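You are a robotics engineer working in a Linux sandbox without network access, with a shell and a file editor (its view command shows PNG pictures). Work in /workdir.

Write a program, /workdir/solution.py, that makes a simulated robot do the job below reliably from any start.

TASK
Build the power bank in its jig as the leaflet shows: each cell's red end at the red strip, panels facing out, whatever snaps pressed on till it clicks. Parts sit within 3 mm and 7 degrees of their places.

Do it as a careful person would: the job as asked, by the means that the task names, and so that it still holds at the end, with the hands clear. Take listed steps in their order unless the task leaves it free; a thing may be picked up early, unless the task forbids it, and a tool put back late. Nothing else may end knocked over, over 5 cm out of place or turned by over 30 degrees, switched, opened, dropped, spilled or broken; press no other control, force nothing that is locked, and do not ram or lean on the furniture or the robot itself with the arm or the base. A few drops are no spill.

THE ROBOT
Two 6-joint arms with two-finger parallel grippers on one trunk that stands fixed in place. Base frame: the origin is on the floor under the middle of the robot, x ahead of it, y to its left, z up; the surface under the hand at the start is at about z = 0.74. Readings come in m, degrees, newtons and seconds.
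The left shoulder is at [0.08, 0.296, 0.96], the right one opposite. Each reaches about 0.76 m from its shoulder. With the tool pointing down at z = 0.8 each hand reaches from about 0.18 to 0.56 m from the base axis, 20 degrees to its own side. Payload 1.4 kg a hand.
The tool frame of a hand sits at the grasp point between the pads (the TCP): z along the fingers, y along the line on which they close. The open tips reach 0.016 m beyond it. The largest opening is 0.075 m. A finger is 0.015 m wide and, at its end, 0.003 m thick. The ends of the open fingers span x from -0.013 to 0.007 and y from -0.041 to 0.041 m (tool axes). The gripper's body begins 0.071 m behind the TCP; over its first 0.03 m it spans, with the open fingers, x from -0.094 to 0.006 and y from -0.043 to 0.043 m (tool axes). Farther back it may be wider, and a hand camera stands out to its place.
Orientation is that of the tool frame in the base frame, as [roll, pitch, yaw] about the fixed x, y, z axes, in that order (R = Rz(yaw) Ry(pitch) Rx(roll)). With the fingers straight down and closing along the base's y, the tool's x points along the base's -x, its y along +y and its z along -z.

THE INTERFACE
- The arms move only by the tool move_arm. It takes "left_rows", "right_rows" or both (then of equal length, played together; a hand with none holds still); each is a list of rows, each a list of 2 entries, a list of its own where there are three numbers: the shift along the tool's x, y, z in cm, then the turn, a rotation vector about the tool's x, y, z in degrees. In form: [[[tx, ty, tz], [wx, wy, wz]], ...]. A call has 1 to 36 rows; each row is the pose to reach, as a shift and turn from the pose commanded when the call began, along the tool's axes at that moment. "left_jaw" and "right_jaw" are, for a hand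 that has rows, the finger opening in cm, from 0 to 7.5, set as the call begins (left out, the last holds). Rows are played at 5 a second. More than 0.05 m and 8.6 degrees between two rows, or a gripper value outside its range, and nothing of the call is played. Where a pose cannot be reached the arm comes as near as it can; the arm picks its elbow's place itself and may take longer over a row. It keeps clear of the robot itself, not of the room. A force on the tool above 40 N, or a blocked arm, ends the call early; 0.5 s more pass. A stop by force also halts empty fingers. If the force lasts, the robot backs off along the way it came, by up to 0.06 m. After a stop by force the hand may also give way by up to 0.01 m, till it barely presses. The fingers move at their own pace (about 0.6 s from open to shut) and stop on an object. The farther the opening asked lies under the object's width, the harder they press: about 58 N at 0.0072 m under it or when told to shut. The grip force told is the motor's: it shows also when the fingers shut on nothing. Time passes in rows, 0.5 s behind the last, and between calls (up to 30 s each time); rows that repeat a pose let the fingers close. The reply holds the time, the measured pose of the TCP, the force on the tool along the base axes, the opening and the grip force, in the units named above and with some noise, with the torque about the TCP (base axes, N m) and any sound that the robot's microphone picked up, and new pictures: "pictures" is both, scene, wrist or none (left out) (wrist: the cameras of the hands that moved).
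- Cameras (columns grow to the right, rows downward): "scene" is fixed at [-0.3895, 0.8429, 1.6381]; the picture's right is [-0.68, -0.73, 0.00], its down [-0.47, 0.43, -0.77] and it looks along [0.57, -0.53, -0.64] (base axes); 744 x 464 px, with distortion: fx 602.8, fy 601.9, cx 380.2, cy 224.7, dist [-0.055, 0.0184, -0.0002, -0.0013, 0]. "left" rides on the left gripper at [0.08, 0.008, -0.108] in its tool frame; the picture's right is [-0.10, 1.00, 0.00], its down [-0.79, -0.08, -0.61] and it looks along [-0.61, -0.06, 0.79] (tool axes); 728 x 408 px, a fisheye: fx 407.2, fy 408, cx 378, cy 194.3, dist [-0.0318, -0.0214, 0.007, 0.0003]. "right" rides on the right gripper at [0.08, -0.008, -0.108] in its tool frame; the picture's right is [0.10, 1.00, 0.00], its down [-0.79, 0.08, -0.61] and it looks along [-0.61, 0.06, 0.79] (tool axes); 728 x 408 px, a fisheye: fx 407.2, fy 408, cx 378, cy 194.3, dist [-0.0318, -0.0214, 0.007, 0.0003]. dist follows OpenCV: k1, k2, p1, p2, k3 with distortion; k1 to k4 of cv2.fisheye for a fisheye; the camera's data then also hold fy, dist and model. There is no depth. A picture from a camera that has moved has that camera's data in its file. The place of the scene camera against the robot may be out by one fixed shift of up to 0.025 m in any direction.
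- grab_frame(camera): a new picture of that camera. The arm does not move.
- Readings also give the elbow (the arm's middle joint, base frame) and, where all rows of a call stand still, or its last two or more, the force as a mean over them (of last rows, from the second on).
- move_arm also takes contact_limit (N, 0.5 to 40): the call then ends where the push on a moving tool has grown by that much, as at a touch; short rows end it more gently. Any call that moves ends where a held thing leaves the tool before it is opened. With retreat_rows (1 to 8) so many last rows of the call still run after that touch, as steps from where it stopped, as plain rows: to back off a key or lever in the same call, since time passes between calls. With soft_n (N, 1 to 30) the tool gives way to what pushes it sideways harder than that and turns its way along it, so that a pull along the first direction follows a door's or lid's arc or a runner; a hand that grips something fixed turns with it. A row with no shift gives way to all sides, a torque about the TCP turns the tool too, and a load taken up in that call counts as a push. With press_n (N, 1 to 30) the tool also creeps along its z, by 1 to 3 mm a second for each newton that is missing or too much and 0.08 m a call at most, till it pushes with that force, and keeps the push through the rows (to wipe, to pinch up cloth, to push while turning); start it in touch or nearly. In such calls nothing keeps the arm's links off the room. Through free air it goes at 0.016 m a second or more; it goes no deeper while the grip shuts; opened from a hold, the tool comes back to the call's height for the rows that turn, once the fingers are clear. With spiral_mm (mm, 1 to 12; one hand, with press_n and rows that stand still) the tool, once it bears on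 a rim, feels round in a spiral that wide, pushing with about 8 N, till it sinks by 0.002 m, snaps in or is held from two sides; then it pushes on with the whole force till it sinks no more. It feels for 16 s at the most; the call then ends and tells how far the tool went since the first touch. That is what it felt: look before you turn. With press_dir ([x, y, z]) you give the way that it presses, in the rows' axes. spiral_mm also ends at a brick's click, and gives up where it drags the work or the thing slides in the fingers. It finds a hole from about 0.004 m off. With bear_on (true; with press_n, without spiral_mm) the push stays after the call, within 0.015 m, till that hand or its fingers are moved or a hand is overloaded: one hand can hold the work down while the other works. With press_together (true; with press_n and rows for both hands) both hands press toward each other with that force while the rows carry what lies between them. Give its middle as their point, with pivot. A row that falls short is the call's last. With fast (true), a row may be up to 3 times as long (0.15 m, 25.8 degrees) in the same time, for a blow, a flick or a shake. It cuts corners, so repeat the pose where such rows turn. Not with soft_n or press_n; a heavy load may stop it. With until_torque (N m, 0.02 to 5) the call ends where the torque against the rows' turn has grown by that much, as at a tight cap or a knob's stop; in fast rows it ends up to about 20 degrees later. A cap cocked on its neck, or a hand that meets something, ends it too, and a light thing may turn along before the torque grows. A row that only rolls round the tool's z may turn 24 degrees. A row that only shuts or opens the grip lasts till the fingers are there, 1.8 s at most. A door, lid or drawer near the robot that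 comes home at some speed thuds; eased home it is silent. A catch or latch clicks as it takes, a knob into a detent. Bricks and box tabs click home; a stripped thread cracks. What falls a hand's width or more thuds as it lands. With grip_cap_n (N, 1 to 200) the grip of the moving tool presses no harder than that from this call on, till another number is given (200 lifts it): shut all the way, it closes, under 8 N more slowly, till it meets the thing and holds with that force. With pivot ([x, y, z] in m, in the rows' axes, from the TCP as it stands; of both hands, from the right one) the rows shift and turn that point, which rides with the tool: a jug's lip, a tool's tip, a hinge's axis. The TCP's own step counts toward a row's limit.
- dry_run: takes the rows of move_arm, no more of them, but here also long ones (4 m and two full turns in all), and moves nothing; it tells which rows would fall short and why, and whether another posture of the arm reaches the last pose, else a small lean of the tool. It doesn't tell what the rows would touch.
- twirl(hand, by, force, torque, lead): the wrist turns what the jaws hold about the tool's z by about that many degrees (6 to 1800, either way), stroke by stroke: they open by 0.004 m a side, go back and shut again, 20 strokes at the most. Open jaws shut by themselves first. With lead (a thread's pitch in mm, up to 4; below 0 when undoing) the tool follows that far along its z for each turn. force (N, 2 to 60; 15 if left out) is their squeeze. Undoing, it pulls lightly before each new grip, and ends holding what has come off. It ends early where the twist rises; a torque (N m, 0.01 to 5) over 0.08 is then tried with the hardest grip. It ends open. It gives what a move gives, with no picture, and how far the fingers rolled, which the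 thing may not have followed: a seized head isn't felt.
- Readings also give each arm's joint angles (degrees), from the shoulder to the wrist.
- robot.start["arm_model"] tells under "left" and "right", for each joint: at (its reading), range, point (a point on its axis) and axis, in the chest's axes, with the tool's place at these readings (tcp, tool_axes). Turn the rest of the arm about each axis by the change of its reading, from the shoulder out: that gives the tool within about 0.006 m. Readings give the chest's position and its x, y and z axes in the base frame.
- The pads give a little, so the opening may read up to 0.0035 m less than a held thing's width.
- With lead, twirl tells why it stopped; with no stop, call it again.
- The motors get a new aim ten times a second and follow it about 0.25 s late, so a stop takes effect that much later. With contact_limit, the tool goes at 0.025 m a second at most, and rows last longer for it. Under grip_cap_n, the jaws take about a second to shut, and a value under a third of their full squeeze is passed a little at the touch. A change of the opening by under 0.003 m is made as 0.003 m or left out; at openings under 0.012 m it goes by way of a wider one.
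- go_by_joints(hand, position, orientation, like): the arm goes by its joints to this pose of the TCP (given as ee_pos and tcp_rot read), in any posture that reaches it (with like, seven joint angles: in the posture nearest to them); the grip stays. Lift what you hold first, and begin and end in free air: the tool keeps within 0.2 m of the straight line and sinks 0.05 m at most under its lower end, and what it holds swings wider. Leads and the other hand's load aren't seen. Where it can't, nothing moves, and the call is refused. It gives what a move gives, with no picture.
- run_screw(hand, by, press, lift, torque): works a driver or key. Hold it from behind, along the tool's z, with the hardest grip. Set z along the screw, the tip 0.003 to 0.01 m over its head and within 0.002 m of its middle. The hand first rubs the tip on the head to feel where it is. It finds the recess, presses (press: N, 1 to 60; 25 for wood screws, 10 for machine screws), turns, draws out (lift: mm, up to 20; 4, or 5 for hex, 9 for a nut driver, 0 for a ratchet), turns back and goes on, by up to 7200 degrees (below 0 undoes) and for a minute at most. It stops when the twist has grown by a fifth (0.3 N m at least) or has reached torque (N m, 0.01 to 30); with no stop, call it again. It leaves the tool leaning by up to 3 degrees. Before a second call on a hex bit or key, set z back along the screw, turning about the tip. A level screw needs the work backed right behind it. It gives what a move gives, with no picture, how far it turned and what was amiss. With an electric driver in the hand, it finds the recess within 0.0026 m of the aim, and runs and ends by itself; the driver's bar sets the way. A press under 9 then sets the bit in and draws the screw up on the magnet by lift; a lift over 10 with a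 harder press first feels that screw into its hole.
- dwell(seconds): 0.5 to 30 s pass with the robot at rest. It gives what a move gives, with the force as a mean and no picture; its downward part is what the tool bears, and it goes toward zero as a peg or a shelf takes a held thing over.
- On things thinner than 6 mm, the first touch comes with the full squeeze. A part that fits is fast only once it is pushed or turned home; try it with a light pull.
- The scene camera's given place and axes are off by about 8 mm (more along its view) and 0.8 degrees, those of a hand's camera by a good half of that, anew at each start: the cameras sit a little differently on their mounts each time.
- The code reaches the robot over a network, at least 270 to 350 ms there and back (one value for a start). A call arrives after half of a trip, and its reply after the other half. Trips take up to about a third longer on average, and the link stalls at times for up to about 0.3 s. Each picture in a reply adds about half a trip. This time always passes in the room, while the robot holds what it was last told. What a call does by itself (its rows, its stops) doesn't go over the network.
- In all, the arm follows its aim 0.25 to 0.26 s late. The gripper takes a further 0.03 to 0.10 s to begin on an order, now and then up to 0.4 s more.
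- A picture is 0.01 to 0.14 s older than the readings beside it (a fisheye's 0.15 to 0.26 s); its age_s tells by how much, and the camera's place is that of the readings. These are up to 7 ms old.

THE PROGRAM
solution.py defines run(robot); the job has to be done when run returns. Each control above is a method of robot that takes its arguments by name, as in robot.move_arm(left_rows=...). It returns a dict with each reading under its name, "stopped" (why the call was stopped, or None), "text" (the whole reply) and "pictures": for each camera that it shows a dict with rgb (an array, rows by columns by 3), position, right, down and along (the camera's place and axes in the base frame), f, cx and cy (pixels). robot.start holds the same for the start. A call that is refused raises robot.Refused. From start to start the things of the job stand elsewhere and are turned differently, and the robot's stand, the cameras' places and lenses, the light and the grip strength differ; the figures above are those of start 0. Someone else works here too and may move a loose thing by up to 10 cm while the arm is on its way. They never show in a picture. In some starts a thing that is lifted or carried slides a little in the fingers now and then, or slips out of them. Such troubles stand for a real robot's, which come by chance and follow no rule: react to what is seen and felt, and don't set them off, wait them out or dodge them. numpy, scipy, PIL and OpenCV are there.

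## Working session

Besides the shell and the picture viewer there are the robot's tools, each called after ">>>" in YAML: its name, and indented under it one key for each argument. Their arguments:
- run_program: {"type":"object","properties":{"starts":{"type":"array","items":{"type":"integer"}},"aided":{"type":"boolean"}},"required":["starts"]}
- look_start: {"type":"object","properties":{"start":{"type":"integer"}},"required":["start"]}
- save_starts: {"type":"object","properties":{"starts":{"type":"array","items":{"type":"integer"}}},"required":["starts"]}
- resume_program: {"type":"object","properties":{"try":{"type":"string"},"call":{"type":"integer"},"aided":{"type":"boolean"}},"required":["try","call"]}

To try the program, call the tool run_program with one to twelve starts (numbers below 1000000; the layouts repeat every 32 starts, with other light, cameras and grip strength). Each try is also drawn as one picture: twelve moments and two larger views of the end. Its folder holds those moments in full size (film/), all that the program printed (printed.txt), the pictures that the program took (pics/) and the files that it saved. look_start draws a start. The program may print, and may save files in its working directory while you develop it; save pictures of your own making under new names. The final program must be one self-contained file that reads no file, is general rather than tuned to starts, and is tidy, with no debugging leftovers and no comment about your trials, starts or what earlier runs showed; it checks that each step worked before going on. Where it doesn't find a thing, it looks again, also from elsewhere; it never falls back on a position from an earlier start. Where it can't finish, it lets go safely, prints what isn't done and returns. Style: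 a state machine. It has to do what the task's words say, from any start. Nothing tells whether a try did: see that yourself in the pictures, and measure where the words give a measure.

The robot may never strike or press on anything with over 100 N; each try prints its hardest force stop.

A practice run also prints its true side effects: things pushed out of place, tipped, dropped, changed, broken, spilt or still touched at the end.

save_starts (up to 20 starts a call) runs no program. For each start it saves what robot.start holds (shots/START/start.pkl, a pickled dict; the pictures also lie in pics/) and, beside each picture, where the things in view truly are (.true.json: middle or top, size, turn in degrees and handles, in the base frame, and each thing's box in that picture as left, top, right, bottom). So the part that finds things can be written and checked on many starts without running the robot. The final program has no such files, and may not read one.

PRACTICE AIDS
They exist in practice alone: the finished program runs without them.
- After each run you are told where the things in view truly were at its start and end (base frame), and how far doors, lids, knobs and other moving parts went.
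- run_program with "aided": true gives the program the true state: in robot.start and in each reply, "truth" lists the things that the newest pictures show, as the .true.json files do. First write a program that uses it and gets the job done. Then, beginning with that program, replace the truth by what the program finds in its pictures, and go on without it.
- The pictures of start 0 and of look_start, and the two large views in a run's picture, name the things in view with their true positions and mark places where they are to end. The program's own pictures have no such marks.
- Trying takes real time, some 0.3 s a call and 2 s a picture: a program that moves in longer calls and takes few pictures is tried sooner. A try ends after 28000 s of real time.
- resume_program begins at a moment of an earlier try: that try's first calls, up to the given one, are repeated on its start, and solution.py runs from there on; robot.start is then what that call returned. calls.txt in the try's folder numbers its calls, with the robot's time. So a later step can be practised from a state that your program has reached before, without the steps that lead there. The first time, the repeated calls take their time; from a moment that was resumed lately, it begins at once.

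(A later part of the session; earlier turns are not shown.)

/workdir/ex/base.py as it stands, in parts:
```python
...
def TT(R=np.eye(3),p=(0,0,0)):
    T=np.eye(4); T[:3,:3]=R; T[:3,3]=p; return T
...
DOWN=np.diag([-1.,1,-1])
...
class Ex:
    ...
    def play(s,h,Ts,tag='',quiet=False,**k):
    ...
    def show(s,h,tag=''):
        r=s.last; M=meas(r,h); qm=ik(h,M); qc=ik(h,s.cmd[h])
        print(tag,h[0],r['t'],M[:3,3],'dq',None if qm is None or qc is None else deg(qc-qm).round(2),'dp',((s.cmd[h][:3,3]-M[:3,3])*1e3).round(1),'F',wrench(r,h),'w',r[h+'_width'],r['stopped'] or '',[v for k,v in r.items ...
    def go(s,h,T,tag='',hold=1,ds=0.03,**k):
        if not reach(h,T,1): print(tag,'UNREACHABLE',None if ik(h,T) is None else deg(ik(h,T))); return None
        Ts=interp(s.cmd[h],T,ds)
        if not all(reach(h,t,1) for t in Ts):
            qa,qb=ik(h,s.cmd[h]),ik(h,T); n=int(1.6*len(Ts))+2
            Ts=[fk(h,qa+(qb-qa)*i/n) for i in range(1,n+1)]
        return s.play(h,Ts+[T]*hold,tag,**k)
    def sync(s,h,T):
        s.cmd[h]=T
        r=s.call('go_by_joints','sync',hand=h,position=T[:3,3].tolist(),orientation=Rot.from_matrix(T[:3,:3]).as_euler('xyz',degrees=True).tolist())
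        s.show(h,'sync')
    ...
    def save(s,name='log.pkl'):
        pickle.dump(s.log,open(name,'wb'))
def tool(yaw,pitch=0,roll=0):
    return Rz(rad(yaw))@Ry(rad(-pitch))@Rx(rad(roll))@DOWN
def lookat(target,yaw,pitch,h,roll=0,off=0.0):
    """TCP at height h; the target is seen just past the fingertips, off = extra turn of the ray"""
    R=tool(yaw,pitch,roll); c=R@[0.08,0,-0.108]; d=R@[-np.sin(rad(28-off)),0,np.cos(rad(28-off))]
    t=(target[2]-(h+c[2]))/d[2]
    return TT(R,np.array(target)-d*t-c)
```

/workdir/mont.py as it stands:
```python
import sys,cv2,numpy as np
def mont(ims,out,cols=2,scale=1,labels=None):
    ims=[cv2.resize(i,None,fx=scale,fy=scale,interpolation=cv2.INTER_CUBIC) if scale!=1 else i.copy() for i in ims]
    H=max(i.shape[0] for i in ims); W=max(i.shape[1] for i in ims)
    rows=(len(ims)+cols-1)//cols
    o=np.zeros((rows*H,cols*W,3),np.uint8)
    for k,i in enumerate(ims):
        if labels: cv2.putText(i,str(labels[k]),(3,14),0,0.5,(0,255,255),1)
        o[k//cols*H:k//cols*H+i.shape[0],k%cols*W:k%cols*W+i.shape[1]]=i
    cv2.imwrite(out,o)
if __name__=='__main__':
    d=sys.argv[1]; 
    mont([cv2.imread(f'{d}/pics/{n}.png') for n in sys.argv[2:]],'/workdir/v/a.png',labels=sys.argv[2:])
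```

View /workdir/v/a.png

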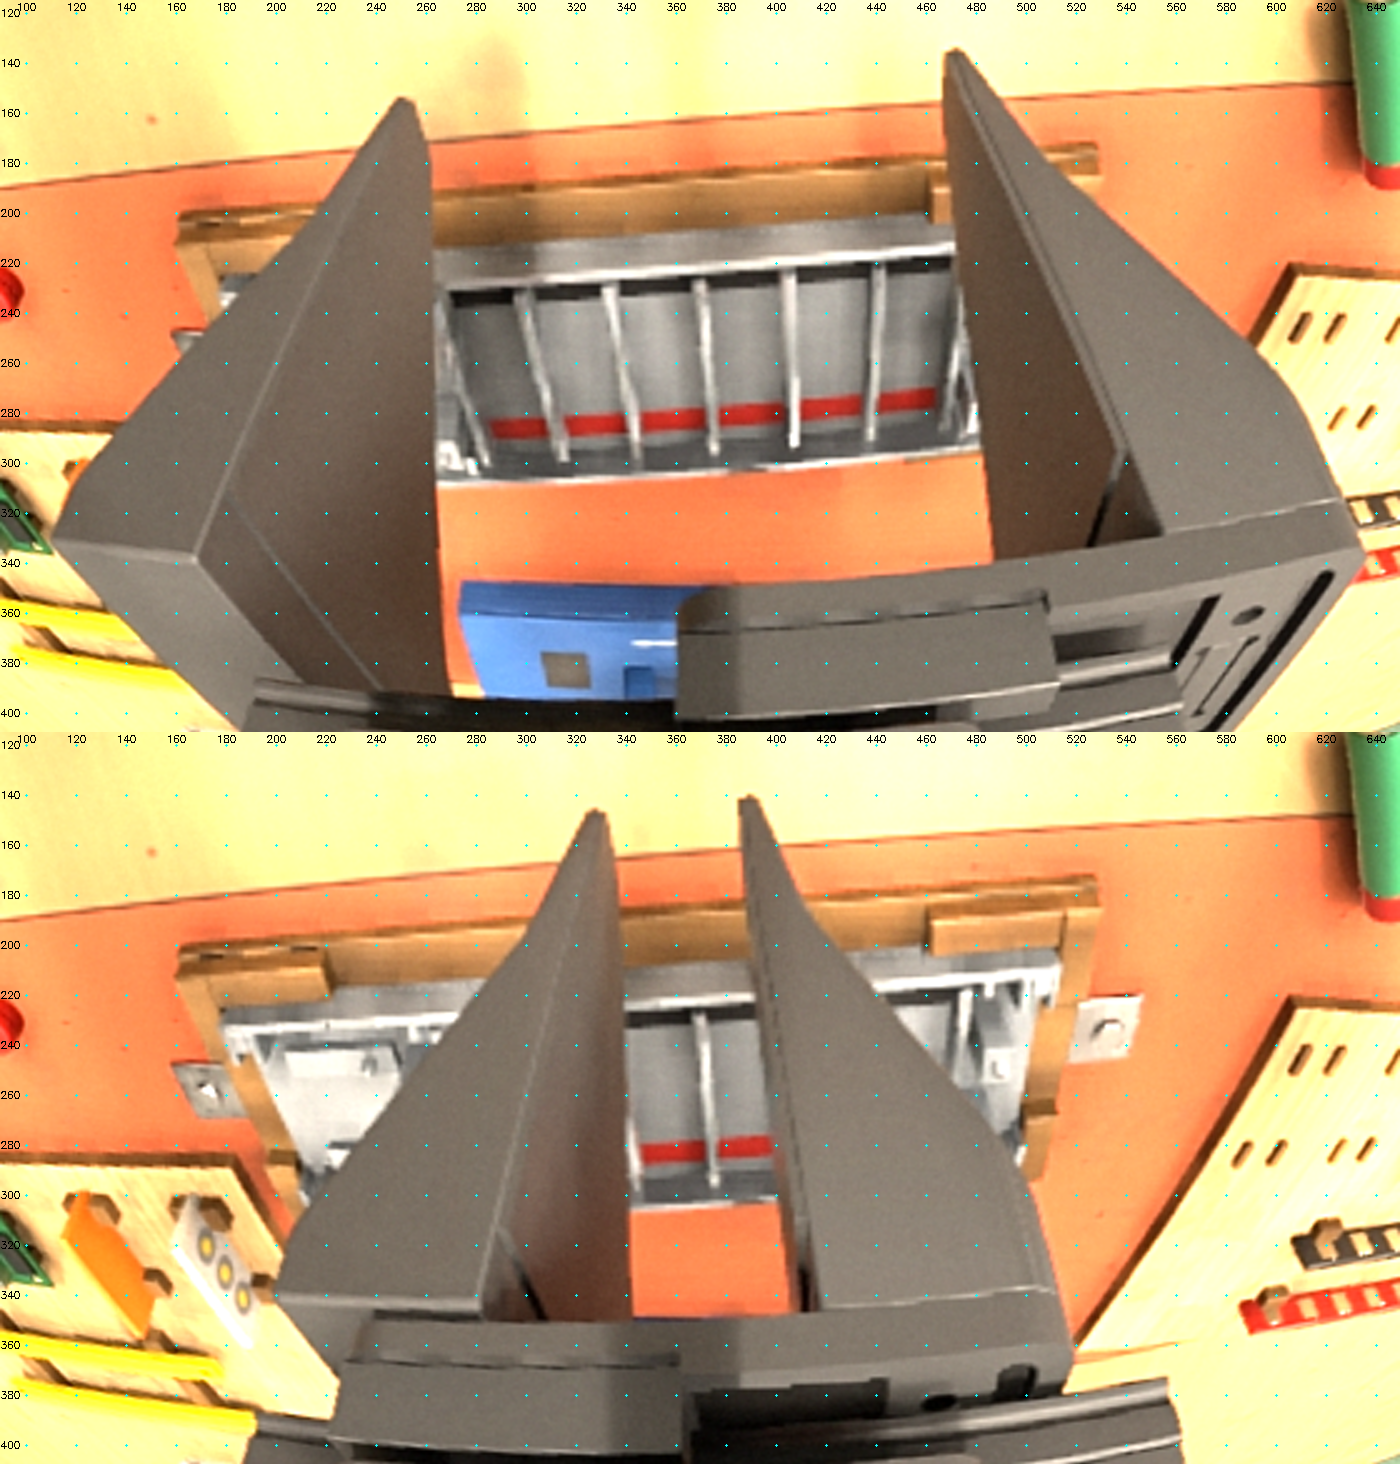

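```bash
cd /workdir; mkdir -p src; cat > src/a_geom.py <<'E'
import cv2
import numpy as np
from scipy.spatial.transform import Rotation

MM = 0.001
DEG = np.pi / 180
TABLE_Z = 0.74
X, Y, Z = np.eye(3)


# ---------------------------------------------------------------- rigid motions

def rot(vector):
    return cv2.Rodrigues(np.asarray(vector, float))[0]


def rotvec(R):
    return Rotation.from_matrix(R).as_rotvec()


def pose(R=None, p=(0, 0, 0)):
    T = np.eye(4)
    if R is not None:
        T[:3, :3] = R
    T[:3, 3] = p
    return T


def shift(x=0.0, y=0.0, z=0.0):
    return pose(None, (x, y, z))


def turn(axis, angle):
    return pose(rot(np.asarray(axis) * angle))


def inv(T):
    return pose(T[:3, :3].T, -T[:3, :3].T @ T[:3, 3])


def apply(T, points):
    return np.asarray(points) @ T[:3, :3].T + T[:3, 3]


def to_twist(T):
    return np.r_[T[:3, 3], rotvec(T[:3, :3])]


def from_twist(v):
    return pose(rot(v[3:]), v[:3])


def skew(v):
    return np.array([[0, -v[2], v[1]], [v[2], 0, -v[0]], [-v[1], v[0], 0.0]])


def adjoint(T):
    """Carries a small motion given in the frame T over into the frame that T is given in."""
    A = np.zeros((6, 6))
    A[:3, :3] = A[3:, 3:] = T[:3, :3]
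    A[:3, 3:] = skew(T[:3, 3]) @ T[:3, :3]
    return A


def spread(mm, degrees):
    """Covariance of a pose from the deviations of its shifts and of its turns."""
    return np.diag(np.r_[np.ones(3) * mm * MM, np.ones(3) * degrees * DEG] ** 2)


def carried(cov, T):
    A = adjoint(T)
    return A @ cov @ A.T


def unit(v):
    return v / np.maximum(np.linalg.norm(v, axis=-1, keepdims=True), 1e-12)


def norm(v):
    return float(np.linalg.norm(v))


def angle_between(a, b):
    return float(np.arccos(np.clip(unit(a) @ unit(b), -1, 1)))


def heading(T):
    return float(np.arctan2(T[1, 0], T[0, 0]))


def wrap(angle):
    return (angle + np.pi) % (2 * np.pi) - np.pi
E
cat > src/b_vision.py <<'E'


# ---------------------------------------------------------------- pictures and model fitting

OPPONENT = np.array([[0.33, 0.45, 0.22], [0.9, -0.9, 0.0], [0.35, 0.35, -0.7]], np.float32)
BACKDROP = np.array([175, 115, 70.0])


class Picture:
    """One fisheye picture of a hand's camera."""

    def __init__(self, data):
        self.rgb = np.ascontiguousarray(data["rgb"])
        self.focal = np.array([data["f"], data["fy"]])
        self.centre = np.array([data["cx"], data["cy"]])
        self.dist = data["dist"]
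        self.height, self.width = self.rgb.shape[:2]
        self.tones = self.rgb.astype(np.float32) @ OPPONENT.T
        self.hidden = np.zeros((self.height, self.width), np.uint8)

    def bend(self, angle):
        a2, k = angle * angle, self.dist
        return 1 + a2 * (k[0] + a2 * (k[1] + a2 * (k[2] + a2 * k[3])))

    def project(self, points):
        side = np.maximum(np.hypot(points[..., 0], points[..., 1]), 1e-12)
        angle = np.arctan2(side, points[..., 2])
        scale = angle * self.bend(np.minimum(angle, 1.3)) / side
        return points[..., :2] * scale[..., None] * self.focal + self.centre

    def rays(self, pixels):
        xy = (pixels - self.centre) / self.focal
        radius = np.maximum(np.hypot(xy[..., 0], xy[..., 1]), 1e-12)
        angle = radius
        for _ in range(6):
            angle = radius / self.bend(np.minimum(angle, 1.3))
        return np.concatenate([xy * (np.sin(angle) / radius)[..., None], np.cos(angle)[..., None]], -1)

    def shows(self, pixels, border=4):
        u, v = np.round(pixels[..., 0]).astype(int), np.round(pixels[..., 1]).astype(int)
        inside = (u >= border) & (u < self.width - border) & (v >= border) & (v < self.height - border)
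        return inside & (self.hidden[v.clip(0, self.height - 1), u.clip(0, self.width - 1)] == 0)

    def sample(self, image, pixels):
        pixels = pixels.astype(np.float32)
        return cv2.remap(image, pixels[..., 0], pixels[..., 1], cv2.INTER_LINEAR, borderMode=cv2.BORDER_REPLICATE)


class Shape:
    """A rigid thing made of coloured boxes (x0, x1, y0, y1, z0, z1, colour) and
    cylinders (axis, centre, radius, half length, colour), in millimetres."""

    def __init__(self, boxes=(), cylinders=(), step=2.0):
        limits = np.array([b[:6] for b in boxes], float).reshape(-1, 3, 2) * MM
        self.low, self.high = limits.min(2), limits.max(2)
        self.colours = np.array([b[6] for b in boxes], float).reshape(-1, 3)
        self.cylinders = [(a, np.array(c) * MM, r * MM, h * MM, np.array(col, float)) for a, c, r, h, col in cylinders]
        self.step = step * MM
        points, tangents = [], []
        for low, high in zip(self.low, self.high):
            for a in range(3):
                along = self.stations(low[a], high[a])
                b, c = (a + 1) % 3, (a + 2) % 3
                for vb in {low[b], high[b]} if high[b] - low[b] > 0.1 * MM else {high[b]}:
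                    for vc in {low[c], high[c]} if high[c] - low[c] > 0.1 * MM else {high[c]}:
                        p = np.zeros((len(along), 3))
                        p[:, a], p[:, b], p[:, c] = along, vb, vc
                        points.append(p)
                        tangents.append(np.tile(np.eye(3)[a], (len(along), 1)))
        for a, centre, radius, half, _ in self.cylinders:
            u, v, w = np.roll(np.eye(3), -a - 1, 0)
            phi = np.linspace(0, 2 * np.pi, max(12, int(2 * np.pi * radius / self.step)), endpoint=False)[:, None]
            for end in (-half, half) if half > 0.1 * MM else (half,):
                points.append(centre + end * w + radius * (np.cos(phi) * u + np.sin(phi) * v))
                tangents.append(np.cos(phi) * v - np.sin(phi) * u)
        self.points, self.tangents = np.vstack(points), np.vstack(tangents)
        self.bounds = np.array([self.points.min(0), self.points.max(0)])

    def stations(self, start, end):
        if end - start < 1.8 * MM:
            return np.zeros(0)
        count = max(1, int(round((end - start) / self.step)))
        return start + (np.arange(count) + 0.5) * (end - start) / count

    def edges(self, eye):
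        """Points and tangents of all edges, with the outlines of the cylinders as seen from the eye."""
        points, tangents = [self.points], [self.tangents]
        for a, centre, radius, half, _ in self.cylinders:
            w = np.eye(3)[a]
            out = (eye - centre) * (1 - w)
            along = self.stations(-half, half)[:, None]
            if norm(out) > radius:
                c = radius / norm(out)
                for side in (-1, 1):
                    rim = c * unit(out) + side * np.sqrt(1 - c * c) * np.cross(w, unit(out))
                    points.append(centre + radius * rim + along * w)
                    tangents.append(np.tile(w, (len(along), 1)))
        return np.vstack(points), np.vstack(tangents)

    def cast(self, eye, rays):
        """Distance, colour and surface normal where each ray first meets the shape."""
        count = len(rays)
        depth, colour, normal = np.full(count, np.inf), np.zeros((count, 3)), np.zeros((count, 3))
        slope = 1 / np.where(np.abs(rays) < 1e-9, 1e-9, rays)
        t0, t1 = (self.bounds[0] - MM - eye) * slope, (self.bounds[1] + MM - eye) * slope
        near = np.flatnonzero(np.minimum(t0, t1).max(1) <= np.maximum(t0, t1).min(1))
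        if len(self.low) and len(near):
            s = slope[near].astype(np.float32)
            lo, hi = (self.low - eye).astype(np.float32), (self.high - eye).astype(np.float32)
            enter, leave = np.float32(0), np.float32(np.inf)
            for a in range(3):
                t0, t1 = s[:, a, None] * lo[:, a], s[:, a, None] * hi[:, a]
                enter, leave = np.maximum(enter, np.minimum(t0, t1)), np.minimum(leave, np.maximum(t0, t1))
            enter[(enter > leave) | (enter <= 0)] = np.inf
            box = enter.argmin(1)
            depth[near], colour[near] = enter[np.arange(len(near)), box], self.colours[box]
            face = np.minimum(s * lo[box], s * hi[box]).argmax(1)
            normal[near, face] = -np.sign(rays[near, face])
        for a, centre, radius, half, paint in self.cylinders if len(near) else ():
            w = np.eye(3)[a]
            o, d = (eye - centre) * (1 - w), rays[near] * (1 - w)
            qa, qb = np.maximum((d * d).sum(1), 1e-12), d @ o
            disc = qb * qb - qa * (o @ o - radius * radius)
            root = np.sqrt(np.maximum(disc, 0))
            side_in, side_out = (-qb - root) / qa, (-qb + root) / qa
            t0, t1 = (centre[a] - half - eye[a]) * slope[near, a], (centre[a] + half - eye[a]) * slope[near, a]
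            t = np.maximum(side_in, np.minimum(t0, t1))
            hit = (disc > 0) & (t <= np.minimum(side_out, np.maximum(t0, t1))) & (t > 0) & (t < depth[near])
            facing = np.where((t > side_in)[:, None], -np.sign(slope[near, a, None]) * w, (o + t[:, None] * d) / radius)
            depth[near[hit]], colour[near[hit]], normal[near[hit]] = t[hit], paint, facing[hit]
        return depth, colour, normal


def render(bodies, rays, up):
    """Distance, expected colour and body number along rays; bodies are (shape, pose in the camera)."""
    depth, colour, owner = np.full(len(rays), np.inf), np.tile(BACKDROP, (len(rays), 1)), np.full(len(rays), -1)
    for number, (shape, T) in enumerate(bodies):
        t, paint, normal = shape.cast(inv(T)[:3, 3], rays @ T[:3, :3])
        hit = t < depth
        light = 0.6 + 0.4 * np.maximum(normal[hit] @ (up @ T[:3, :3]), -0.3)
        depth[hit], colour[hit], owner[hit] = t[hit], paint[hit] * light[:, None], number
    return depth, colour, owner


class Edges:
    """Model edges in a picture: where they should be, and how they move with the model's pose."""

    def __init__(self, picture, T, points, tangents):
        seen = apply(T, points)
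        self.points, self.seen, self.pixels = points, seen, picture.project(seen)
        step = 1e-5
        grad = np.stack([picture.project(seen + step * T[:3, a]) - self.pixels for a in range(3)], -1) / step
        self.along = unit(np.einsum("nij,nj->ni", grad, tangents))
        self.across = self.along[:, ::-1] * [-1, 1]
        gain = np.einsum("ni,nij->nj", self.across, grad)
        self.jacobian = np.hstack([gain, np.cross(points, gain)])
        self.contrast = np.zeros((len(points), 3))

    def keep(self, chosen):
        for name, value in vars(self).items():
            setattr(self, name, value[chosen])
        return self

    def search(self, picture, reach):
        """Offsets (pixels) and merits of the three best colour steps across each edge."""
        offsets = np.arange(-reach - 2, reach + 2.1, 0.5)
        line = self.pixels[:, None] + offsets[:, None] * self.across[:, None]
        profile = sum(picture.sample(picture.tones, line + s * self.along[:, None]) for s in (-1.4, 0, 1.4)) / 3
        slope = (profile[:, 3:-1] - profile[:, 1:-3]) / 2 + (profile[:, 4:] - profile[:, :-4]) / 4
        response = np.einsum("nkc,nc->nk", slope, unit(self.contrast))
        before, here, after = response[:, :-2], response[:, 1:-1], response[:, 2:]
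        agreement = here / np.maximum(np.linalg.norm(slope[:, 1:-1], axis=2), 1e-6)
        faint = 2.0 + 0.07 * np.linalg.norm(self.contrast, axis=1)[:, None]
        merit = here * here / (here * here + faint * faint) * agreement * agreement
        merit *= (here > before) & (here >= after) & (here > 1.5) & picture.shows(line[:, 3:-3], 2)
        best = np.argsort(-merit, 1)[:, :3]
        fine = 0.25 * (after - before) / np.maximum(2 * here - before - after, 1e-6)
        return np.take_along_axis(offsets[3:-3] + fine.clip(-0.5, 0.5), best, 1), np.take_along_axis(merit, best, 1)


def visible_edges(picture, shape, T, up, others=(), limit=900):
    """The edges of a shape at the pose T (in the camera) that the picture should show."""
    points, tangents = shape.edges(inv(T)[:3, 3])
    seen = apply(T, points)
    chosen = picture.shows(picture.project(seen)) & (np.abs((unit(seen) * (tangents @ T[:3, :3].T)).sum(1)) < 0.95)
    points, tangents, seen = points[chosen], tangents[chosen], seen[chosen]
    bodies = [(shape, T)] + list(others)
    clear = render(bodies, unit(seen), up)[0] > np.linalg.norm(seen, axis=1) - 0.4 * MM
    edges = Edges(picture, T, points[clear], tangents[clear])
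    sides = [render(bodies, picture.rays(edges.pixels + s * edges.across), up) for s in (-1.6, -0.3, 0.3, 1.6)]
    edges.contrast = (sides[2][1] - sides[1][1]) @ OPPONENT.T
    wide = (sides[3][1] - sides[0][1]) @ OPPONENT.T
    strength = np.linalg.norm(edges.contrast, axis=1)
    lone = np.linalg.norm(wide - edges.contrast, axis=1) < 0.6 * strength
    own = (sides[1][2] == 0) | (sides[2][2] == 0)
    good = np.flatnonzero((strength > 14) & lone & own)
    return edges.keep(good[np.linspace(0, len(good) - 1, min(limit, len(good))).astype(int)])


def align(jacobian, offsets, merits, information, pull, start, widths):
    """The small motion that best lays the edges on the steps found, held by a Gaussian prior."""
    motion = start
    for width in widths:
        miss = offsets - (jacobian @ motion)[:, None]
        likeness = merits * np.exp(-0.5 * (miss / width) ** 2)
        share = likeness / (likeness.sum(1, keepdims=True) + 0.08)
        noise = max(1.0, 1.5 * width) ** 2
        hessian = information + (jacobian.T * (share.sum(1) / noise)) @ jacobian
        motion = np.linalg.solve(hessian, information @ pull + jacobian.T @ (share * offsets).sum(1) / noise)
    miss = offsets - (jacobian @ motion)[:, None]
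    match = (merits * np.exp(-0.5 * (miss / 0.9) ** 2)).max(1)
    return motion, hessian, match


class Fit:
    """A fitted pose in the camera, its covariance in its own frame, and how well the picture bears it out."""

    def __init__(self, T, cov, score=0.0, count=0, cost=0.0):
        self.T, self.cov, self.score, self.count, self.cost = T, cov, score, count, cost

    @property
    def merit(self):
        return self.score * self.count / (self.count + 12) - 0.004 * self.cost


def fit_edges(picture, edges_at, prior, cov, rivals=3):
    """Finds the pose near the prior at which the edges given by edges_at(pose) match the picture."""
    information = np.linalg.inv(cov)
    edges = edges_at(prior)
    if len(edges.points) < 8:
        return Fit(prior, cov)
    blur = np.sqrt(np.einsum("ni,ij,nj->n", edges.jacobian, cov, edges.jacobian))
    reach = int(np.clip(3 * np.percentile(blur, 80) + 3, 5, 45))
    offsets, merits = edges.search(picture, reach)
    few = np.linspace(0, len(offsets) - 1, min(len(offsets), 200)).astype(int)
    width = max(1.5, reach / 10)
    grid = np.arange(-reach - 1, reach + 2)
    table = (merits[few, :, None] * np.exp(-0.5 * ((offsets[few, :, None] - grid) / width) ** 2)).max(1)
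    draws = np.random.default_rng(0).normal(size=(3000, 6)) * np.linspace(0, 1.5, 3000)[:, None] ** 0.3
    motions = draws @ np.linalg.cholesky(cov).T
    moved = motions @ edges.jacobian[few].T
    votes = table[np.arange(len(few)), np.round(moved + reach + 1).astype(int).clip(0, len(grid) - 1)].mean(1)
    votes -= 0.002 * (draws * draws).sum(1)
    trials = []
    for _ in range(8):
        top = votes.argmax()
        motion, _, match = align(edges.jacobian[few], offsets[few], merits[few], information, np.zeros(6),
                                 motions[top], (1.5 * width, width, width, 1.3, 1.0))
        trials.append((match.mean() - 0.002 * motion @ information @ motion, motion))
        votes[np.abs(moved - moved[top]).mean(1) < 1.2 * width] = -np.inf
    fits, tried = [], []
    trials.sort(key=lambda trial: -trial[0])
    for vote, motion in trials:
        fresh = all(np.abs(edges.jacobian @ (motion - other)).mean() > 1.2 for other in tried)
        if fresh and len(tried) < rivals and vote > trials[0][0] - 0.12:
            tried.append(motion)
            fits.append(refine_edges(picture, edges_at, prior, cov, prior @ from_twist(motion)))
    return max(fits, key=lambda f: f.merit)


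def refine_edges(picture, edges_at, prior, cov, T):
    information = np.linalg.inv(cov)
    fit = Fit(prior, cov)
    for reach, widths in ((6, (2.5, 1.8, 1.3, 1.0)), (4, (1.3, 1.0, 0.8, 0.8)), (4, (1.0, 0.8, 0.8))):
        edges = edges_at(T)
        if len(edges.points) < 8:
            return Fit(prior, cov)
        offsets, merits = edges.search(picture, reach)
        motion, hessian, match = align(edges.jacobian, offsets, merits, information, to_twist(inv(T) @ prior),
                                       np.zeros(6), widths)
        T = T @ from_twist(motion)
        away = to_twist(inv(prior) @ T)
        weight = np.minimum(np.linalg.norm(edges.contrast, axis=1), 70)
        fit = Fit(T, np.linalg.inv(hessian), match @ weight / weight.sum(), len(match), away @ information @ away)
        if reach == 4 and np.abs(edges.jacobian @ motion).mean() < 0.25:
            break
    return fit


def fit_shape(picture, shape, prior, cov, up, others=(), rivals=3):
    return fit_edges(picture, lambda T: visible_edges(picture, shape, T, up, others), prior, cov, rivals)
E
cat > dev.py <<'E'
import sys,glob,pickle,time,os,json
_src=''.join(open(f).read() for f in sorted(glob.glob('/workdir/src/*.py')))
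open('/tmp/_all.py','w').write(_src)
exec(compile(_src,'/tmp/_all.py','exec'))
from mont import mont
np.set_printoptions(precision=4, suppress=True, linewidth=170)
def camT(p): 
    R=np.stack([p['right'],p['down'],p['along']],1); u,_,v=np.linalg.svd(R); return pose(u@v,p['position'])
def meas(r,h): return pose(Rotation.from_euler('xyz',r[h+'_tcp_rot'],degrees=True).as_matrix(),r[h+'_ee_pos'])
def pics(run):
    L=pickle.load(open(f'/workdir/runs/{run}/log.pkl','rb')); o=[]
    last=None
    for r in L:
        if 'left_ee_pos' in r: last=r
        for c,p in (r.get('pictures') or {}).items():
            p['cam']=c; p['tag']=r.get('tag','start'); p['r']=last; p['truth']=r.get('truth'); o.append(p)
    return o
def overlay(pic,edge_sets,s=2,crop=None,gain=1.0,flip=True,pad=25):
    im=np.clip(pic.rgb[...,::-1].astype(np.float32)*gain,0,255).astype(np.uint8)
    im=cv2.resize(im,None,fx=s,fy=s,interpolation=cv2.INTER_CUBIC)
    cols=[(0,255,0),(255,255,0),(255,0,255),(0,255,255)]
    allp=[]
    for k,e in enumerate(edge_sets):
        px=e if isinstance(e,np.ndarray) else e.pixels
        allp.append(px)
        for u,v in px:
            x,y=int(round((u+.5)*s-.5)),int(round((v+.5)*s-.5))
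            im[max(y,0):y+(1 if s<2.5 else 2),max(x,0):x+(1 if s<2.5 else 2)]=cols[k%4]
    if crop is True:
        a=np.vstack(allp); lo=np.maximum(a.min(0)-pad,0); hi=a.max(0)+pad
        crop=(lo[0],hi[0],lo[1],hi[1])
    if crop is not None: im=im[int(crop[2]*s):int(crop[3]*s),int(crop[0]*s):int(crop[1]*s)]
    return np.ascontiguousarray(im[::-1,::-1] if flip else im)
E
cat > tri.py <<'E'
from dev import *
P=[p for p in pics('006_start8') if p['tag']!='start']
Xc=inv(meas(P[31]['r'],'left'))@camT(P[31]); pic=Picture(P[31])
A={'tip':((250,154),(328,146)),'knee':((261,178),(336,172)),'fib':((167,339),(283,346)),'ob':((110,330),(200,341)),'k1':((121,306),(208,315)),'k2':((222,195),(303,193))}
B={'tip':((471,134),(389,140)),'fib':((555,327),(418,345)),'ob':((625,314),(509,337)),'k1':((598,260),(489,278)),'k2':((508,175),(412,187)),'br':((360,356),(226,358)),'o2':((635,332),(518,360))}
for sg,D in ((-1,A),(1,B)):
    for n,(a,b) in D.items():
        M=0;v=0
        for px,w in ((a,.075),(b,.018)):
            d=Xc[:3,:3]@pic.rays(np.array(px,float)); o=Xc[:3,3]-sg*w/2*Y; Q=np.eye(3)-np.outer(d,d); M=M+Q; v=v+Q@o
        print(sg,n,np.linalg.solve(M,v)*1e3)
for px,y in (((270,388),-.0375),((264,280),-.0375),((486,338),.0375),((467,158),.0375)):
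    d=Xc[:3,:3]@pic.rays(np.array(px,float)); print((Xc[:3,3]+d*(y-.0018-Xc[1,3])/d[1])*1e3)
E
python3 tri.py
```

```text
-1 tip [10.3528 -6.1437  9.9034]
-1 knee [-1.1499 -5.2796 10.9788]
-1 fib [ 10.9857  -8.2706 -66.9265]
-1 ob [  9.8374 -28.5897 -65.735 ]
-1 k1 [  8.6082 -29.4514 -57.155 ]
-1 k2 [  5.1789 -13.3732  -7.3831]
1 tip [ 8.9636 -3.4282 12.5556]
1 fib [  9.2476   0.5873 -66.6217]
1 ob [  7.1346  19.476  -65.7515]
1 k1 [  8.1952  17.893  -49.7685]
1 k2 [  9.8006   2.4903 -15.1161]
1 br [  9.6845 -39.2089 -69.2706]
1 o2 [  6.6689  20.4234 -71.0398]
[-41.1208 -39.3    -52.6985]
[-18.8591 -39.3    -23.0223]
[-50.4315  35.7    -31.1705]
[-10.1676  35.7     26.6404]
```

```bash
cd /workdir; cat > ex/e4.py <<'E'
def run(robot):
    e=Ex(robot)
    tr=robot.start['truth']
    e.sync('right',TT(DOWN,[0.25,-0.40,0.96]))
    e.sync('left',TT(DOWN,[0.25,0.40,0.96]))
    for h,s in (('left',1),('right',-1)):
        T=TT(tool(35*s,-12),[0.22,0.44*s,0.88])
        e.go(h,T,quiet=True)
        for w in (7.5,4.5,2,0):
            e.play(h,[T]*6,f'jaw {w}',**{h+'_jaw':w},pictures='wrist',quiet=True)
        for k,(p,yaw,pitch) in enumerate([((0.24,0.42,0.98),15,-12),((0.36,0.42,0.98),10,8),((0.36,0.2,0.98),-12,8),((0.24,0.2,0.98),-20,-12)]):
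            e.go(h,TT(tool(yaw*s,pitch),[p[0],p[1]*s,p[2]]),f'ov{k}',hold=3,pictures='wrist',quiet=True)
        seen=set()
        for t in tr:
            c=np.array(t['centre']); n=t['name']
            hand='left' if ('strip' in n or n=='green cell' or 'lid' in n) else 'right'
            if hand!=h or n in seen: continue
            seen.add(n)
            az=deg(np.arctan2(c[1]-.3*s,c[0]-.06))
            for yaw,pitch in ((0,0),(0,25),(-50,0),(-95,-10),(-95,15),(50,0),(95,-10),(95,15)):
                T=lookat(c,az+yaw,pitch,0.815 if 'lid' in n else 0.80,off=-3)
                if reach(h,T):
                    U=e.cmd[h].copy(); U[2,3]=max(U[2,3],0.84)
                    if reach(h,U): e.go(h,U,quiet=True,hold=0,**{h+'_jaw':7.5})
                    U=T.copy(); U[2,3]=0.84
                    if reach(h,U): e.go(h,U,quiet=True,hold=0)
                    e.go(h,T,f'{n}|{yaw} {pitch}',hold=4,pictures='wrist',quiet=True)
        U=e.cmd[h].copy(); U[2,3]=0.85
        if reach(h,U): e.go(h,U,quiet=True)
        e.go(h,TT(DOWN,[0.25,0.4*s,0.96]),quiet=True)
    e.save()
E
cat ex/base.py ex/e4.py > solution.py
```

```text
(no output)
```

>>> run_program:
  starts: [0,25,16]
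  aided: true

```text
start 0: the program ran to its end; ended at 422 s after 201 calls; force stops 0; side effects: none; picture: runs/007_start0/film.png
truly, at the start (base frame, m): black contact strip middle [0.54, 0.417, 0.757], turned -80.0 degrees; red contact strip middle [0.585, 0.425, 0.757], turned -80.0 degrees; white lamp panel middle [0.316, -0.075, 0.76], turned -101.0 degrees; orange port panel middle [0.307, -0.124, 0.76], turned -101.0 degrees; green circuit board middle [0.294, -0.188, 0.761], turned -101.0 degrees; green cell middle [0.26, 0.55, 0.749], turned 141.0 degrees; green cell middle [0.475, 0.566, 0.754], turned 21.0 degrees; green cell middle [0.459, 0.456, 0.759], turned -91.0 degrees; green cell middle [0.471, 0.381, 0.758], turned -80.0 degrees; green cell middle [0.493, 0.335, 0.759], turned -76.0 degrees; green cell middle [0.274, 0.142, 0.749], turned -65.0 degrees; charge display middle [0.576, -0.205, 0.747], turned 156.0 degrees; yellow cell bar middle [0.367, -0.207, 0.758], turned -101.0 degrees; yellow cell bar middle [0.414, -0.217, 0.758], turned -101.0 degrees; power bank lid middle [0.547, 0.034, 0.762], turned -99.0 degrees; red lamp button middle [0.371, -0.338, 0.753], turned 13.0 degrees
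truly, at the end (base frame, m): black contact strip middle [0.54, 0.417, 0.757], turned -80.0 degrees; red contact strip middle [0.585, 0.425, 0.757], turned -80.0 degrees; white lamp panel middle [0.316, -0.075, 0.76], turned -101.0 degrees; orange port panel middle [0.307, -0.124, 0.76], turned -101.0 degrees; green circuit board middle [0.294, -0.188, 0.761], turned -101.0 degrees; green cell middle [0.26, 0.55, 0.749], turned 141.0 degrees; green cell middle [0.475, 0.566, 0.754], turned 21.0 degrees; green cell middle [0.459, 0.456, 0.759], turned -91.0 degrees; green cell middle [0.471, 0.381, 0.758], turned -80.0 degrees; green cell middle [0.493, 0.335, 0.759], turned -76.0 degrees; green cell middle [0.274, 0.142, 0.749], turned -65.0 degrees; charge display middle [0.576, -0.205, 0.747], turned 156.0 degrees; yellow cell bar middle [0.367, -0.207, 0.758], turned -101.0 degrees; yellow cell bar middle [0.414, -0.217, 0.758], turned -101.0 degrees; power bank lid middle [0.547, 0.034, 0.762], turned -99.0 degrees; red lamp button middle [0.371, -0.338, 0.753], turned 13.0 degrees
sync r 1.7 [ 0.2511 -0.4036  0.9602] dq [ 0.08 -0.28  0.29  0.29 -0.96 -0.31] dp [-1.1  3.6 -0.2] F [ 4.4  -0.7   0.   -0.07  0.03 -0.09] w 0.0751  
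sync l 3.2 [0.2511 0.4003 0.9601] dq [ 0.04 -0.34  0.32 -0.08  0.04  0.14] dp [-1.1 -0.3 -0.1] F [ 1.   -0.4   1.1   0.    0.07  0.08] w 0.0751

start 25: the program ran to its end; ended at 476 s after 225 calls; force stops 0; side effects: none; picture: runs/007_start25/film.png
truly, at the start (base frame, m): black contact strip middle [0.483, 0.3, 0.757], turned -90.0 degrees; red contact strip middle [0.529, 0.3, 0.757], turned -90.0 degrees; white lamp panel middle [0.374, -0.18, 0.76], turned -85.0 degrees; orange port panel middle [0.379, -0.23, 0.76], turned -85.0 degrees; green circuit board middle [0.385, -0.294, 0.761], turned -85.0 degrees; green cell middle [0.32, 0.502, 0.749], turned -118.0 degrees; green cell middle [0.389, 0.419, 0.76], turned -63.0 degrees; green cell middle [0.23, 0.249, 0.749], turned -123.0 degrees; green cell middle [0.3, 0.311, 0.749], turned 72.0 degrees; green cell middle [0.409, 0.228, 0.758], turned -90.0 degrees; green cell middle [0.405, 0.145, 0.754], turned -138.0 degrees; charge display middle [0.582, -0.24, 0.747], turned 155.0 degrees; yellow cell bar middle [0.46, -0.292, 0.758], turned -85.0 degrees; yellow cell bar middle [0.508, -0.288, 0.758], turned -85.0 degrees; power bank lid middle [0.587, -0.011, 0.762], turned -66.0 degrees; red lamp button middle [0.274, -0.459, 0.745], turned 166.0 degrees
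truly, at the end (base frame, m): black contact strip middle [0.483, 0.3, 0.757], turned -90.0 degrees; red contact strip middle [0.529, 0.3, 0.757], turned -90.0 degrees; white lamp panel middle [0.374, -0.18, 0.76], turned -85.0 degrees; orange port panel middle [0.379, -0.23, 0.76], turned -85.0 degrees; green circuit board middle [0.385, -0.294, 0.761], turned -85.0 degrees; green cell middle [0.32, 0.502, 0.749], turned -118.0 degrees; green cell middle [0.389, 0.419, 0.76], turned -63.0 degrees; green cell middle [0.23, 0.249, 0.749], turned -123.0 degrees; green cell middle [0.3, 0.311, 0.749], turned 72.0 degrees; green cell middle [0.409, 0.228, 0.758], turned -90.0 degrees; green cell middle [0.405, 0.145, 0.754], turned -138.0 degrees; charge display middle [0.582, -0.24, 0.747], turned 155.0 degrees; yellow cell bar middle [0.46, -0.292, 0.758], turned -85.0 degrees; yellow cell bar middle [0.508, -0.288, 0.758], turned -85.0 degrees; power bank lid middle [0.587, -0.011, 0.762], turned -66.0 degrees; red lamp button middle [0.274, -0.459, 0.745], turned 166.0 degrees
sync r 1.6 [ 0.2495 -0.4025  0.96  ] dq [-0.05 -0.45  0.29 -0.18 -1.01 -0.35] dp [0.5 2.5 0. ] F [ 3.   -0.6   1.5  -0.02  0.06 -0.05] w 0.075  
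sync l 3.4 [0.2506 0.4016 0.9601] dq [ 0.13 -0.51  0.41 -0.17  0.66  0.23] dp [-0.6 -1.6 -0.1] F [ 2.5   2.2   2.1   0.04  0.11 -0.02] w 0.075

start 16: the program ran to its end; ended at 454 s after 223 calls; force stops 0; side effects: none; picture: runs/007_start16/film.png
truly, at the start (base frame, m): black contact strip middle [0.534, 0.298, 0.757], turned -88.0 degrees; red contact strip middle [0.58, 0.299, 0.757], turned -88.0 degrees; white lamp panel middle [0.394, -0.198, 0.76], turned -78.0 degrees; orange port panel middle [0.405, -0.247, 0.76], turned -78.0 degrees; green circuit board middle [0.418, -0.31, 0.761], turned -78.0 degrees; green cell middle [0.226, 0.366, 0.749], turned 65.0 degrees; green cell middle [0.458, 0.368, 0.758], turned -88.0 degrees; green cell middle [0.519, 0.302, 0.757], turned -6.0 degrees; green cell middle [0.402, 0.271, 0.754], turned -90.0 degrees; green cell middle [0.486, 0.198, 0.757], turned -107.0 degrees; green cell middle [0.314, 0.162, 0.749], turned -92.0 degrees; charge display middle [0.422, -0.473, 0.747], turned -49.0 degrees; yellow cell bar middle [0.493, -0.3, 0.758], turned -78.0 degrees; yellow cell bar middle [0.54, -0.289, 0.758], turned -78.0 degrees; power bank lid middle [0.578, -0.01, 0.762], turned -82.0 degrees; red lamp button middle [0.228, -0.404, 0.745], turned 31.0 degrees
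truly, at the end (base frame, m): black contact strip middle [0.534, 0.298, 0.757], turned -88.0 degrees; red contact strip middle [0.58, 0.299, 0.757], turned -88.0 degrees; white lamp panel middle [0.394, -0.198, 0.76], turned -78.0 degrees; orange port panel middle [0.405, -0.247, 0.76], turned -78.0 degrees; green circuit board middle [0.418, -0.31, 0.761], turned -78.0 degrees; green cell middle [0.226, 0.366, 0.749], turned 65.0 degrees; green cell middle [0.458, 0.368, 0.758], turned -88.0 degrees; green cell middle [0.519, 0.302, 0.757], turned -6.0 degrees; green cell middle [0.402, 0.271, 0.754], turned -90.0 degrees; green cell middle [0.486, 0.198, 0.757], turned -107.0 degrees; green cell middle [0.314, 0.162, 0.749], turned -92.0 degrees; charge display middle [0.361, -0.542, 0.747], turned -103.0 degrees; yellow cell bar middle [0.493, -0.3, 0.758], turned -78.0 degrees; yellow cell bar middle [0.54, -0.289, 0.758], turned -78.0 degrees; power bank lid middle [0.578, -0.01, 0.762], turned -82.0 degrees; red lamp button middle [0.228, -0.404, 0.745], turned 31.0 degrees
sync r 1.4 [ 0.2512 -0.4012  0.9595] dq [ 0.08 -0.51  0.33  0.04 -0.17 -0.22] dp [-1.2  1.2  0.5] F [ 3.9  -0.7   2.1   0.    0.05 -0.06] w 0.075  
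sync l 3.0 [0.2503 0.402  0.9606] dq [ 0.14 -0.21  0.27 -0.03  0.85  0.34] dp [-0.3 -2.  -0.6] F [ 0.5  -1.5  -1.    0.09  0.04  0.01] w 0.075
```

```bash
ls /workdir/runs; df -h /workdir | tail -1
```

```text
003_start18
004_start18
005_start18
005_start3
006_start8
007_start0
007_start16
007_start25
/dev/vda        252G  2.0G   80G   3% /
```

```bash
cd /workdir; ls -l --time-style=full-iso runs/007*/log.pkl runs/007*/solution.py; cat > crops.py <<'E'
from dev import *
def crops(runs,name,half,maxn=99):
    out=[];lab=[]
    for run in runs:
        for i,p in enumerate(pics(run)):
            if p['tag'].startswith(name+'|'):
                ts=[t for t in p['truth'] if t['name']==name and 'box' in t]
                if not ts: continue
                t=min(ts,key=lambda t:np.hypot((t['box'][0]+t['box'][2])/2-378,(t['box'][1]+t['box'][3])/2-130))
                u,v=(t['box'][0]+t['box'][2])//2,(t['box'][1]+t['box'][3])//2
                im=cv2.getRectSubPix(p['rgb'],half,(float(u),float(v)))[::-1,::-1,::-1]
                out.append(np.clip(im*1.25,0,255).astype(np.uint8)); lab.append(f"{run[9:]}:{i} "+p['tag'].split('|')[1])
    return out[:maxn],lab[:maxn]
if __name__=='__main__':
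    a,l=crops(['007_start25'],'green circuit board',(150,130))
    b,m=crops(['007_start25','007_start16'],'charge display',(150,130))
    c,n=crops(['007_start25'],'red lamp button',(150,130))
    print(l,m,n)
    mont(a[:2]+a[3:5]+a[6:8]+b[:3]+b[-8:][::3]+c[1:2]+c[4:6],'v/a.png',5,2.5)
E
python3 crops.py
```

```text
-rw-r--r-- 1 agent agent 71556383 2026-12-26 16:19:25.043479584 +0000 runs/007_start0/log.pkl
-rw-r--r-- 1 agent agent     6320 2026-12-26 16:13:12.029962856 +0000 runs/007_start0/solution.py
-rw-r--r-- 1 agent agent 77011216 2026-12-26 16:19:51.367478401 +0000 runs/007_start16/log.pkl
-rw-r--r-- 1 agent agent     6320 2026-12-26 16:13:11.948211045 +0000 runs/007_start16/solution.py
-rw-r--r-- 1 agent agent 78803059 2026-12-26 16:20:24.495476914 +0000 runs/007_start25/log.pkl
-rw-r--r-- 1 agent agent     6320 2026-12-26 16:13:12.475168058 +0000 runs/007_start25/solution.py
[] [] []Traceback (most recent call last):
  File "/workdir/crops.py", line 19, in <module>
    mont(a[:2]+a[3:5]+a[6:8]+b[:3]+b[-8:][::3]+c[1:2]+c[4:6],'v/a.png',5,2.5)
    ~~~~^^^^^^^^^^^^^^^^^^^^^^^^^^^^^^^^^^^^^^^^^^^^^^^^^^^^^^^^^^^^^^^^^^^^^
  File "/workdir/mont.py", line 4, in mont
    H=max(i.shape[0] for i in ims); W=max(i.shape[1] for i in ims)
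ValueError: max() iterable argument is empty
```

View /workdir/v/a.png

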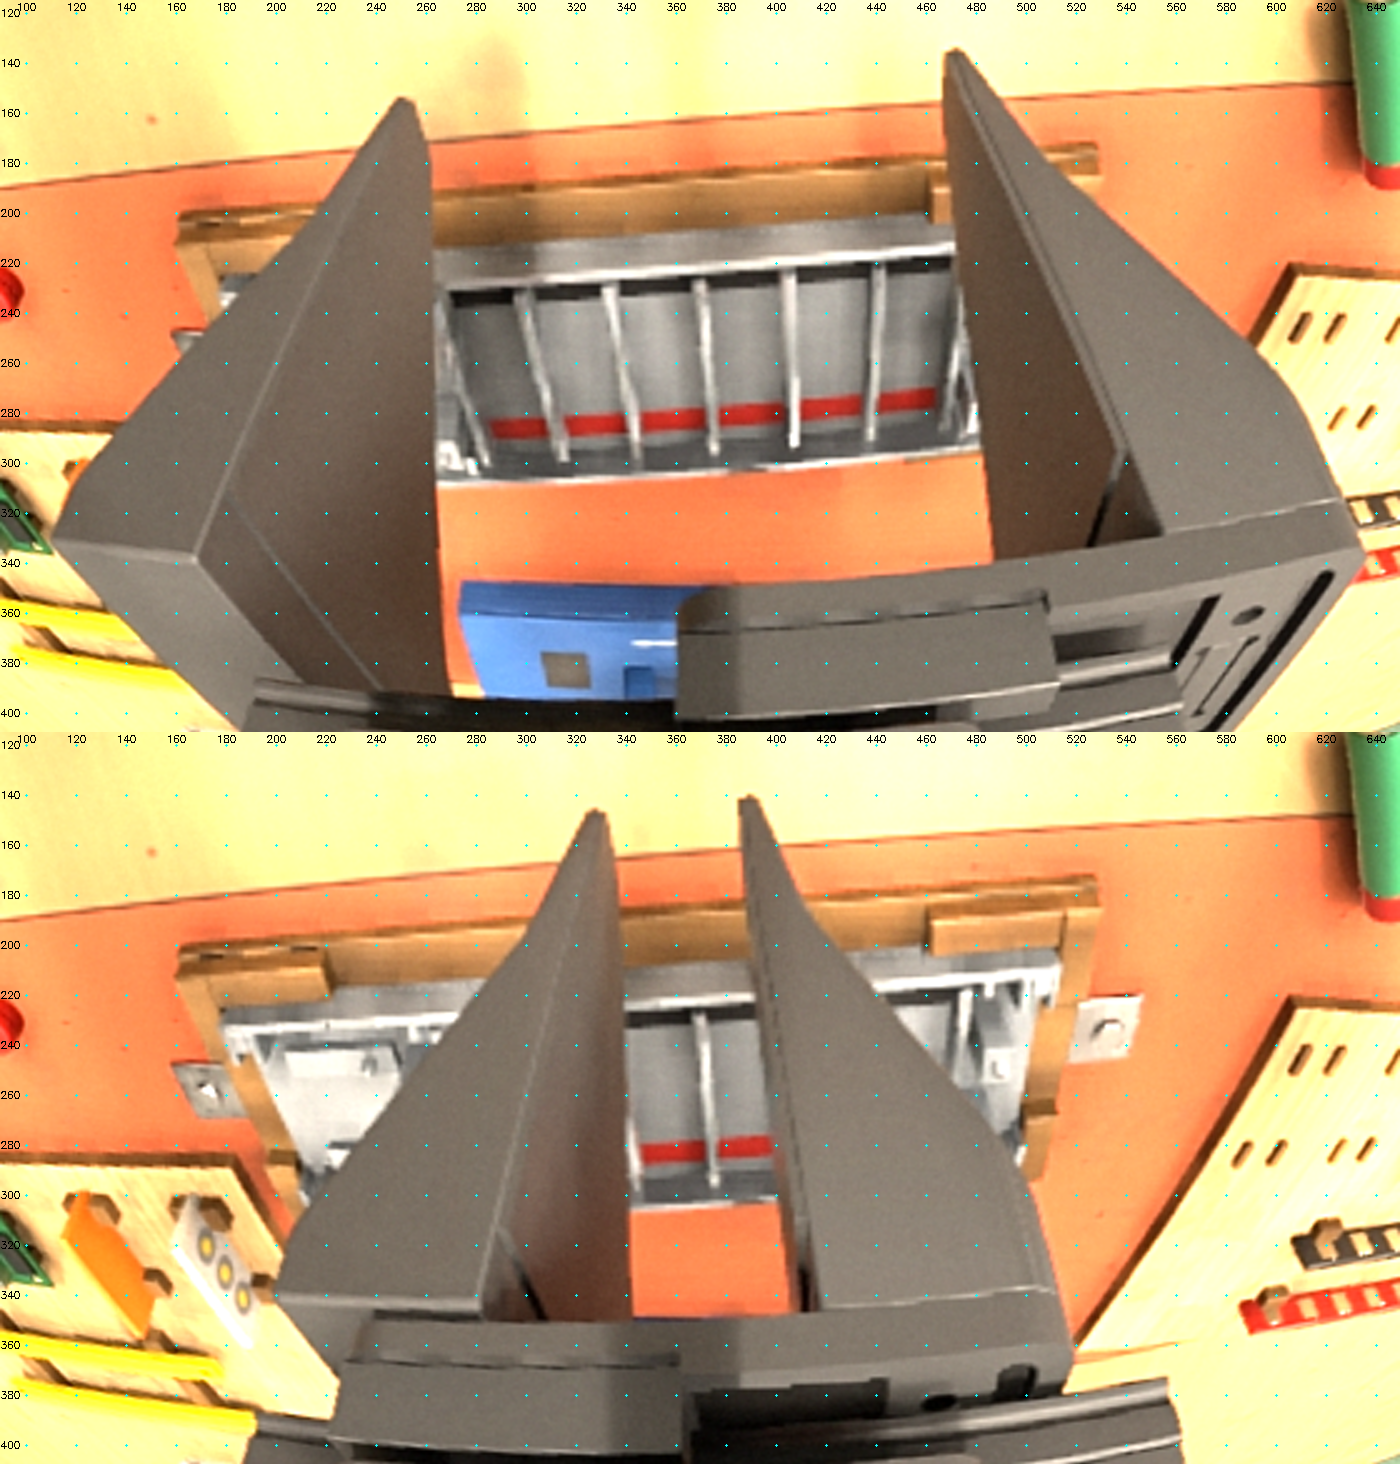

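```bash
cd /workdir; cat > crops.py <<'E'
from dev import *
from functools import lru_cache
@lru_cache(4)
def cp(run): return pics(run)
def crops(runs,name,half,maxn=99):
    out=[];lab=[]
    for run in runs:
        for i,p in enumerate(cp(run)):
            if p['tag'].startswith(name+'|'):
                pic=Picture(p)
                uv=[pic.project(apply(inv(camT(p)),t['centre'])) for t in p['truth'] if t['name']==name]
                if not uv: continue
                u,v=min(uv,key=lambda t:np.hypot(t[0]-378,t[1]-130))
                im=cv2.getRectSubPix(p['rgb'],half,(float(u),float(v)))[::-1,::-1,::-1]
                out.append(np.clip(im*1.25,0,255).astype(np.uint8)); lab.append(f"{run[9:]}:{i} "+p['tag'].split('|')[1])
    return out[:maxn],lab[:maxn]
if __name__=='__main__':
    a,l=crops(['007_start25'],'green circuit board',(170,150))
    b,m=crops(['007_start25','007_start16'],'charge display',(170,150))
    c,n=crops(['007_start25'],'red lamp button',(170,150))
    print(l,m,n)
    mont(a[:2]+a[3:5]+a[6:8]+b[:3]+b[-8:][::3]+c[1:2]+c[4:6],'v/a.png',5,2.2)
E
rm v/a.png; python3 crops.py
```

```text
['25:60 0 0', '25:61 0 25', '25:62 -50 0', '25:63 -95 -10', '25:64 -95 15', '25:65 50 0', '25:66 95 -10', '25:67 95 15'] ['25:68 0 25', '25:69 -95 -10', '25:70 95 -10', '16:62 0 0', '16:63 0 25', '16:64 -50 0', '16:65 -95 -10', '16:66 -95 15', '16:67 50 0', '16:68 95 -10', '16:69 95 15'] ['25:79 0 0', '25:80 0 25', '25:81 -50 0', '25:82 -95 -10', '25:83 -95 15', '25:84 50 0', '25:85 95 -10', '25:86 95 15']
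```

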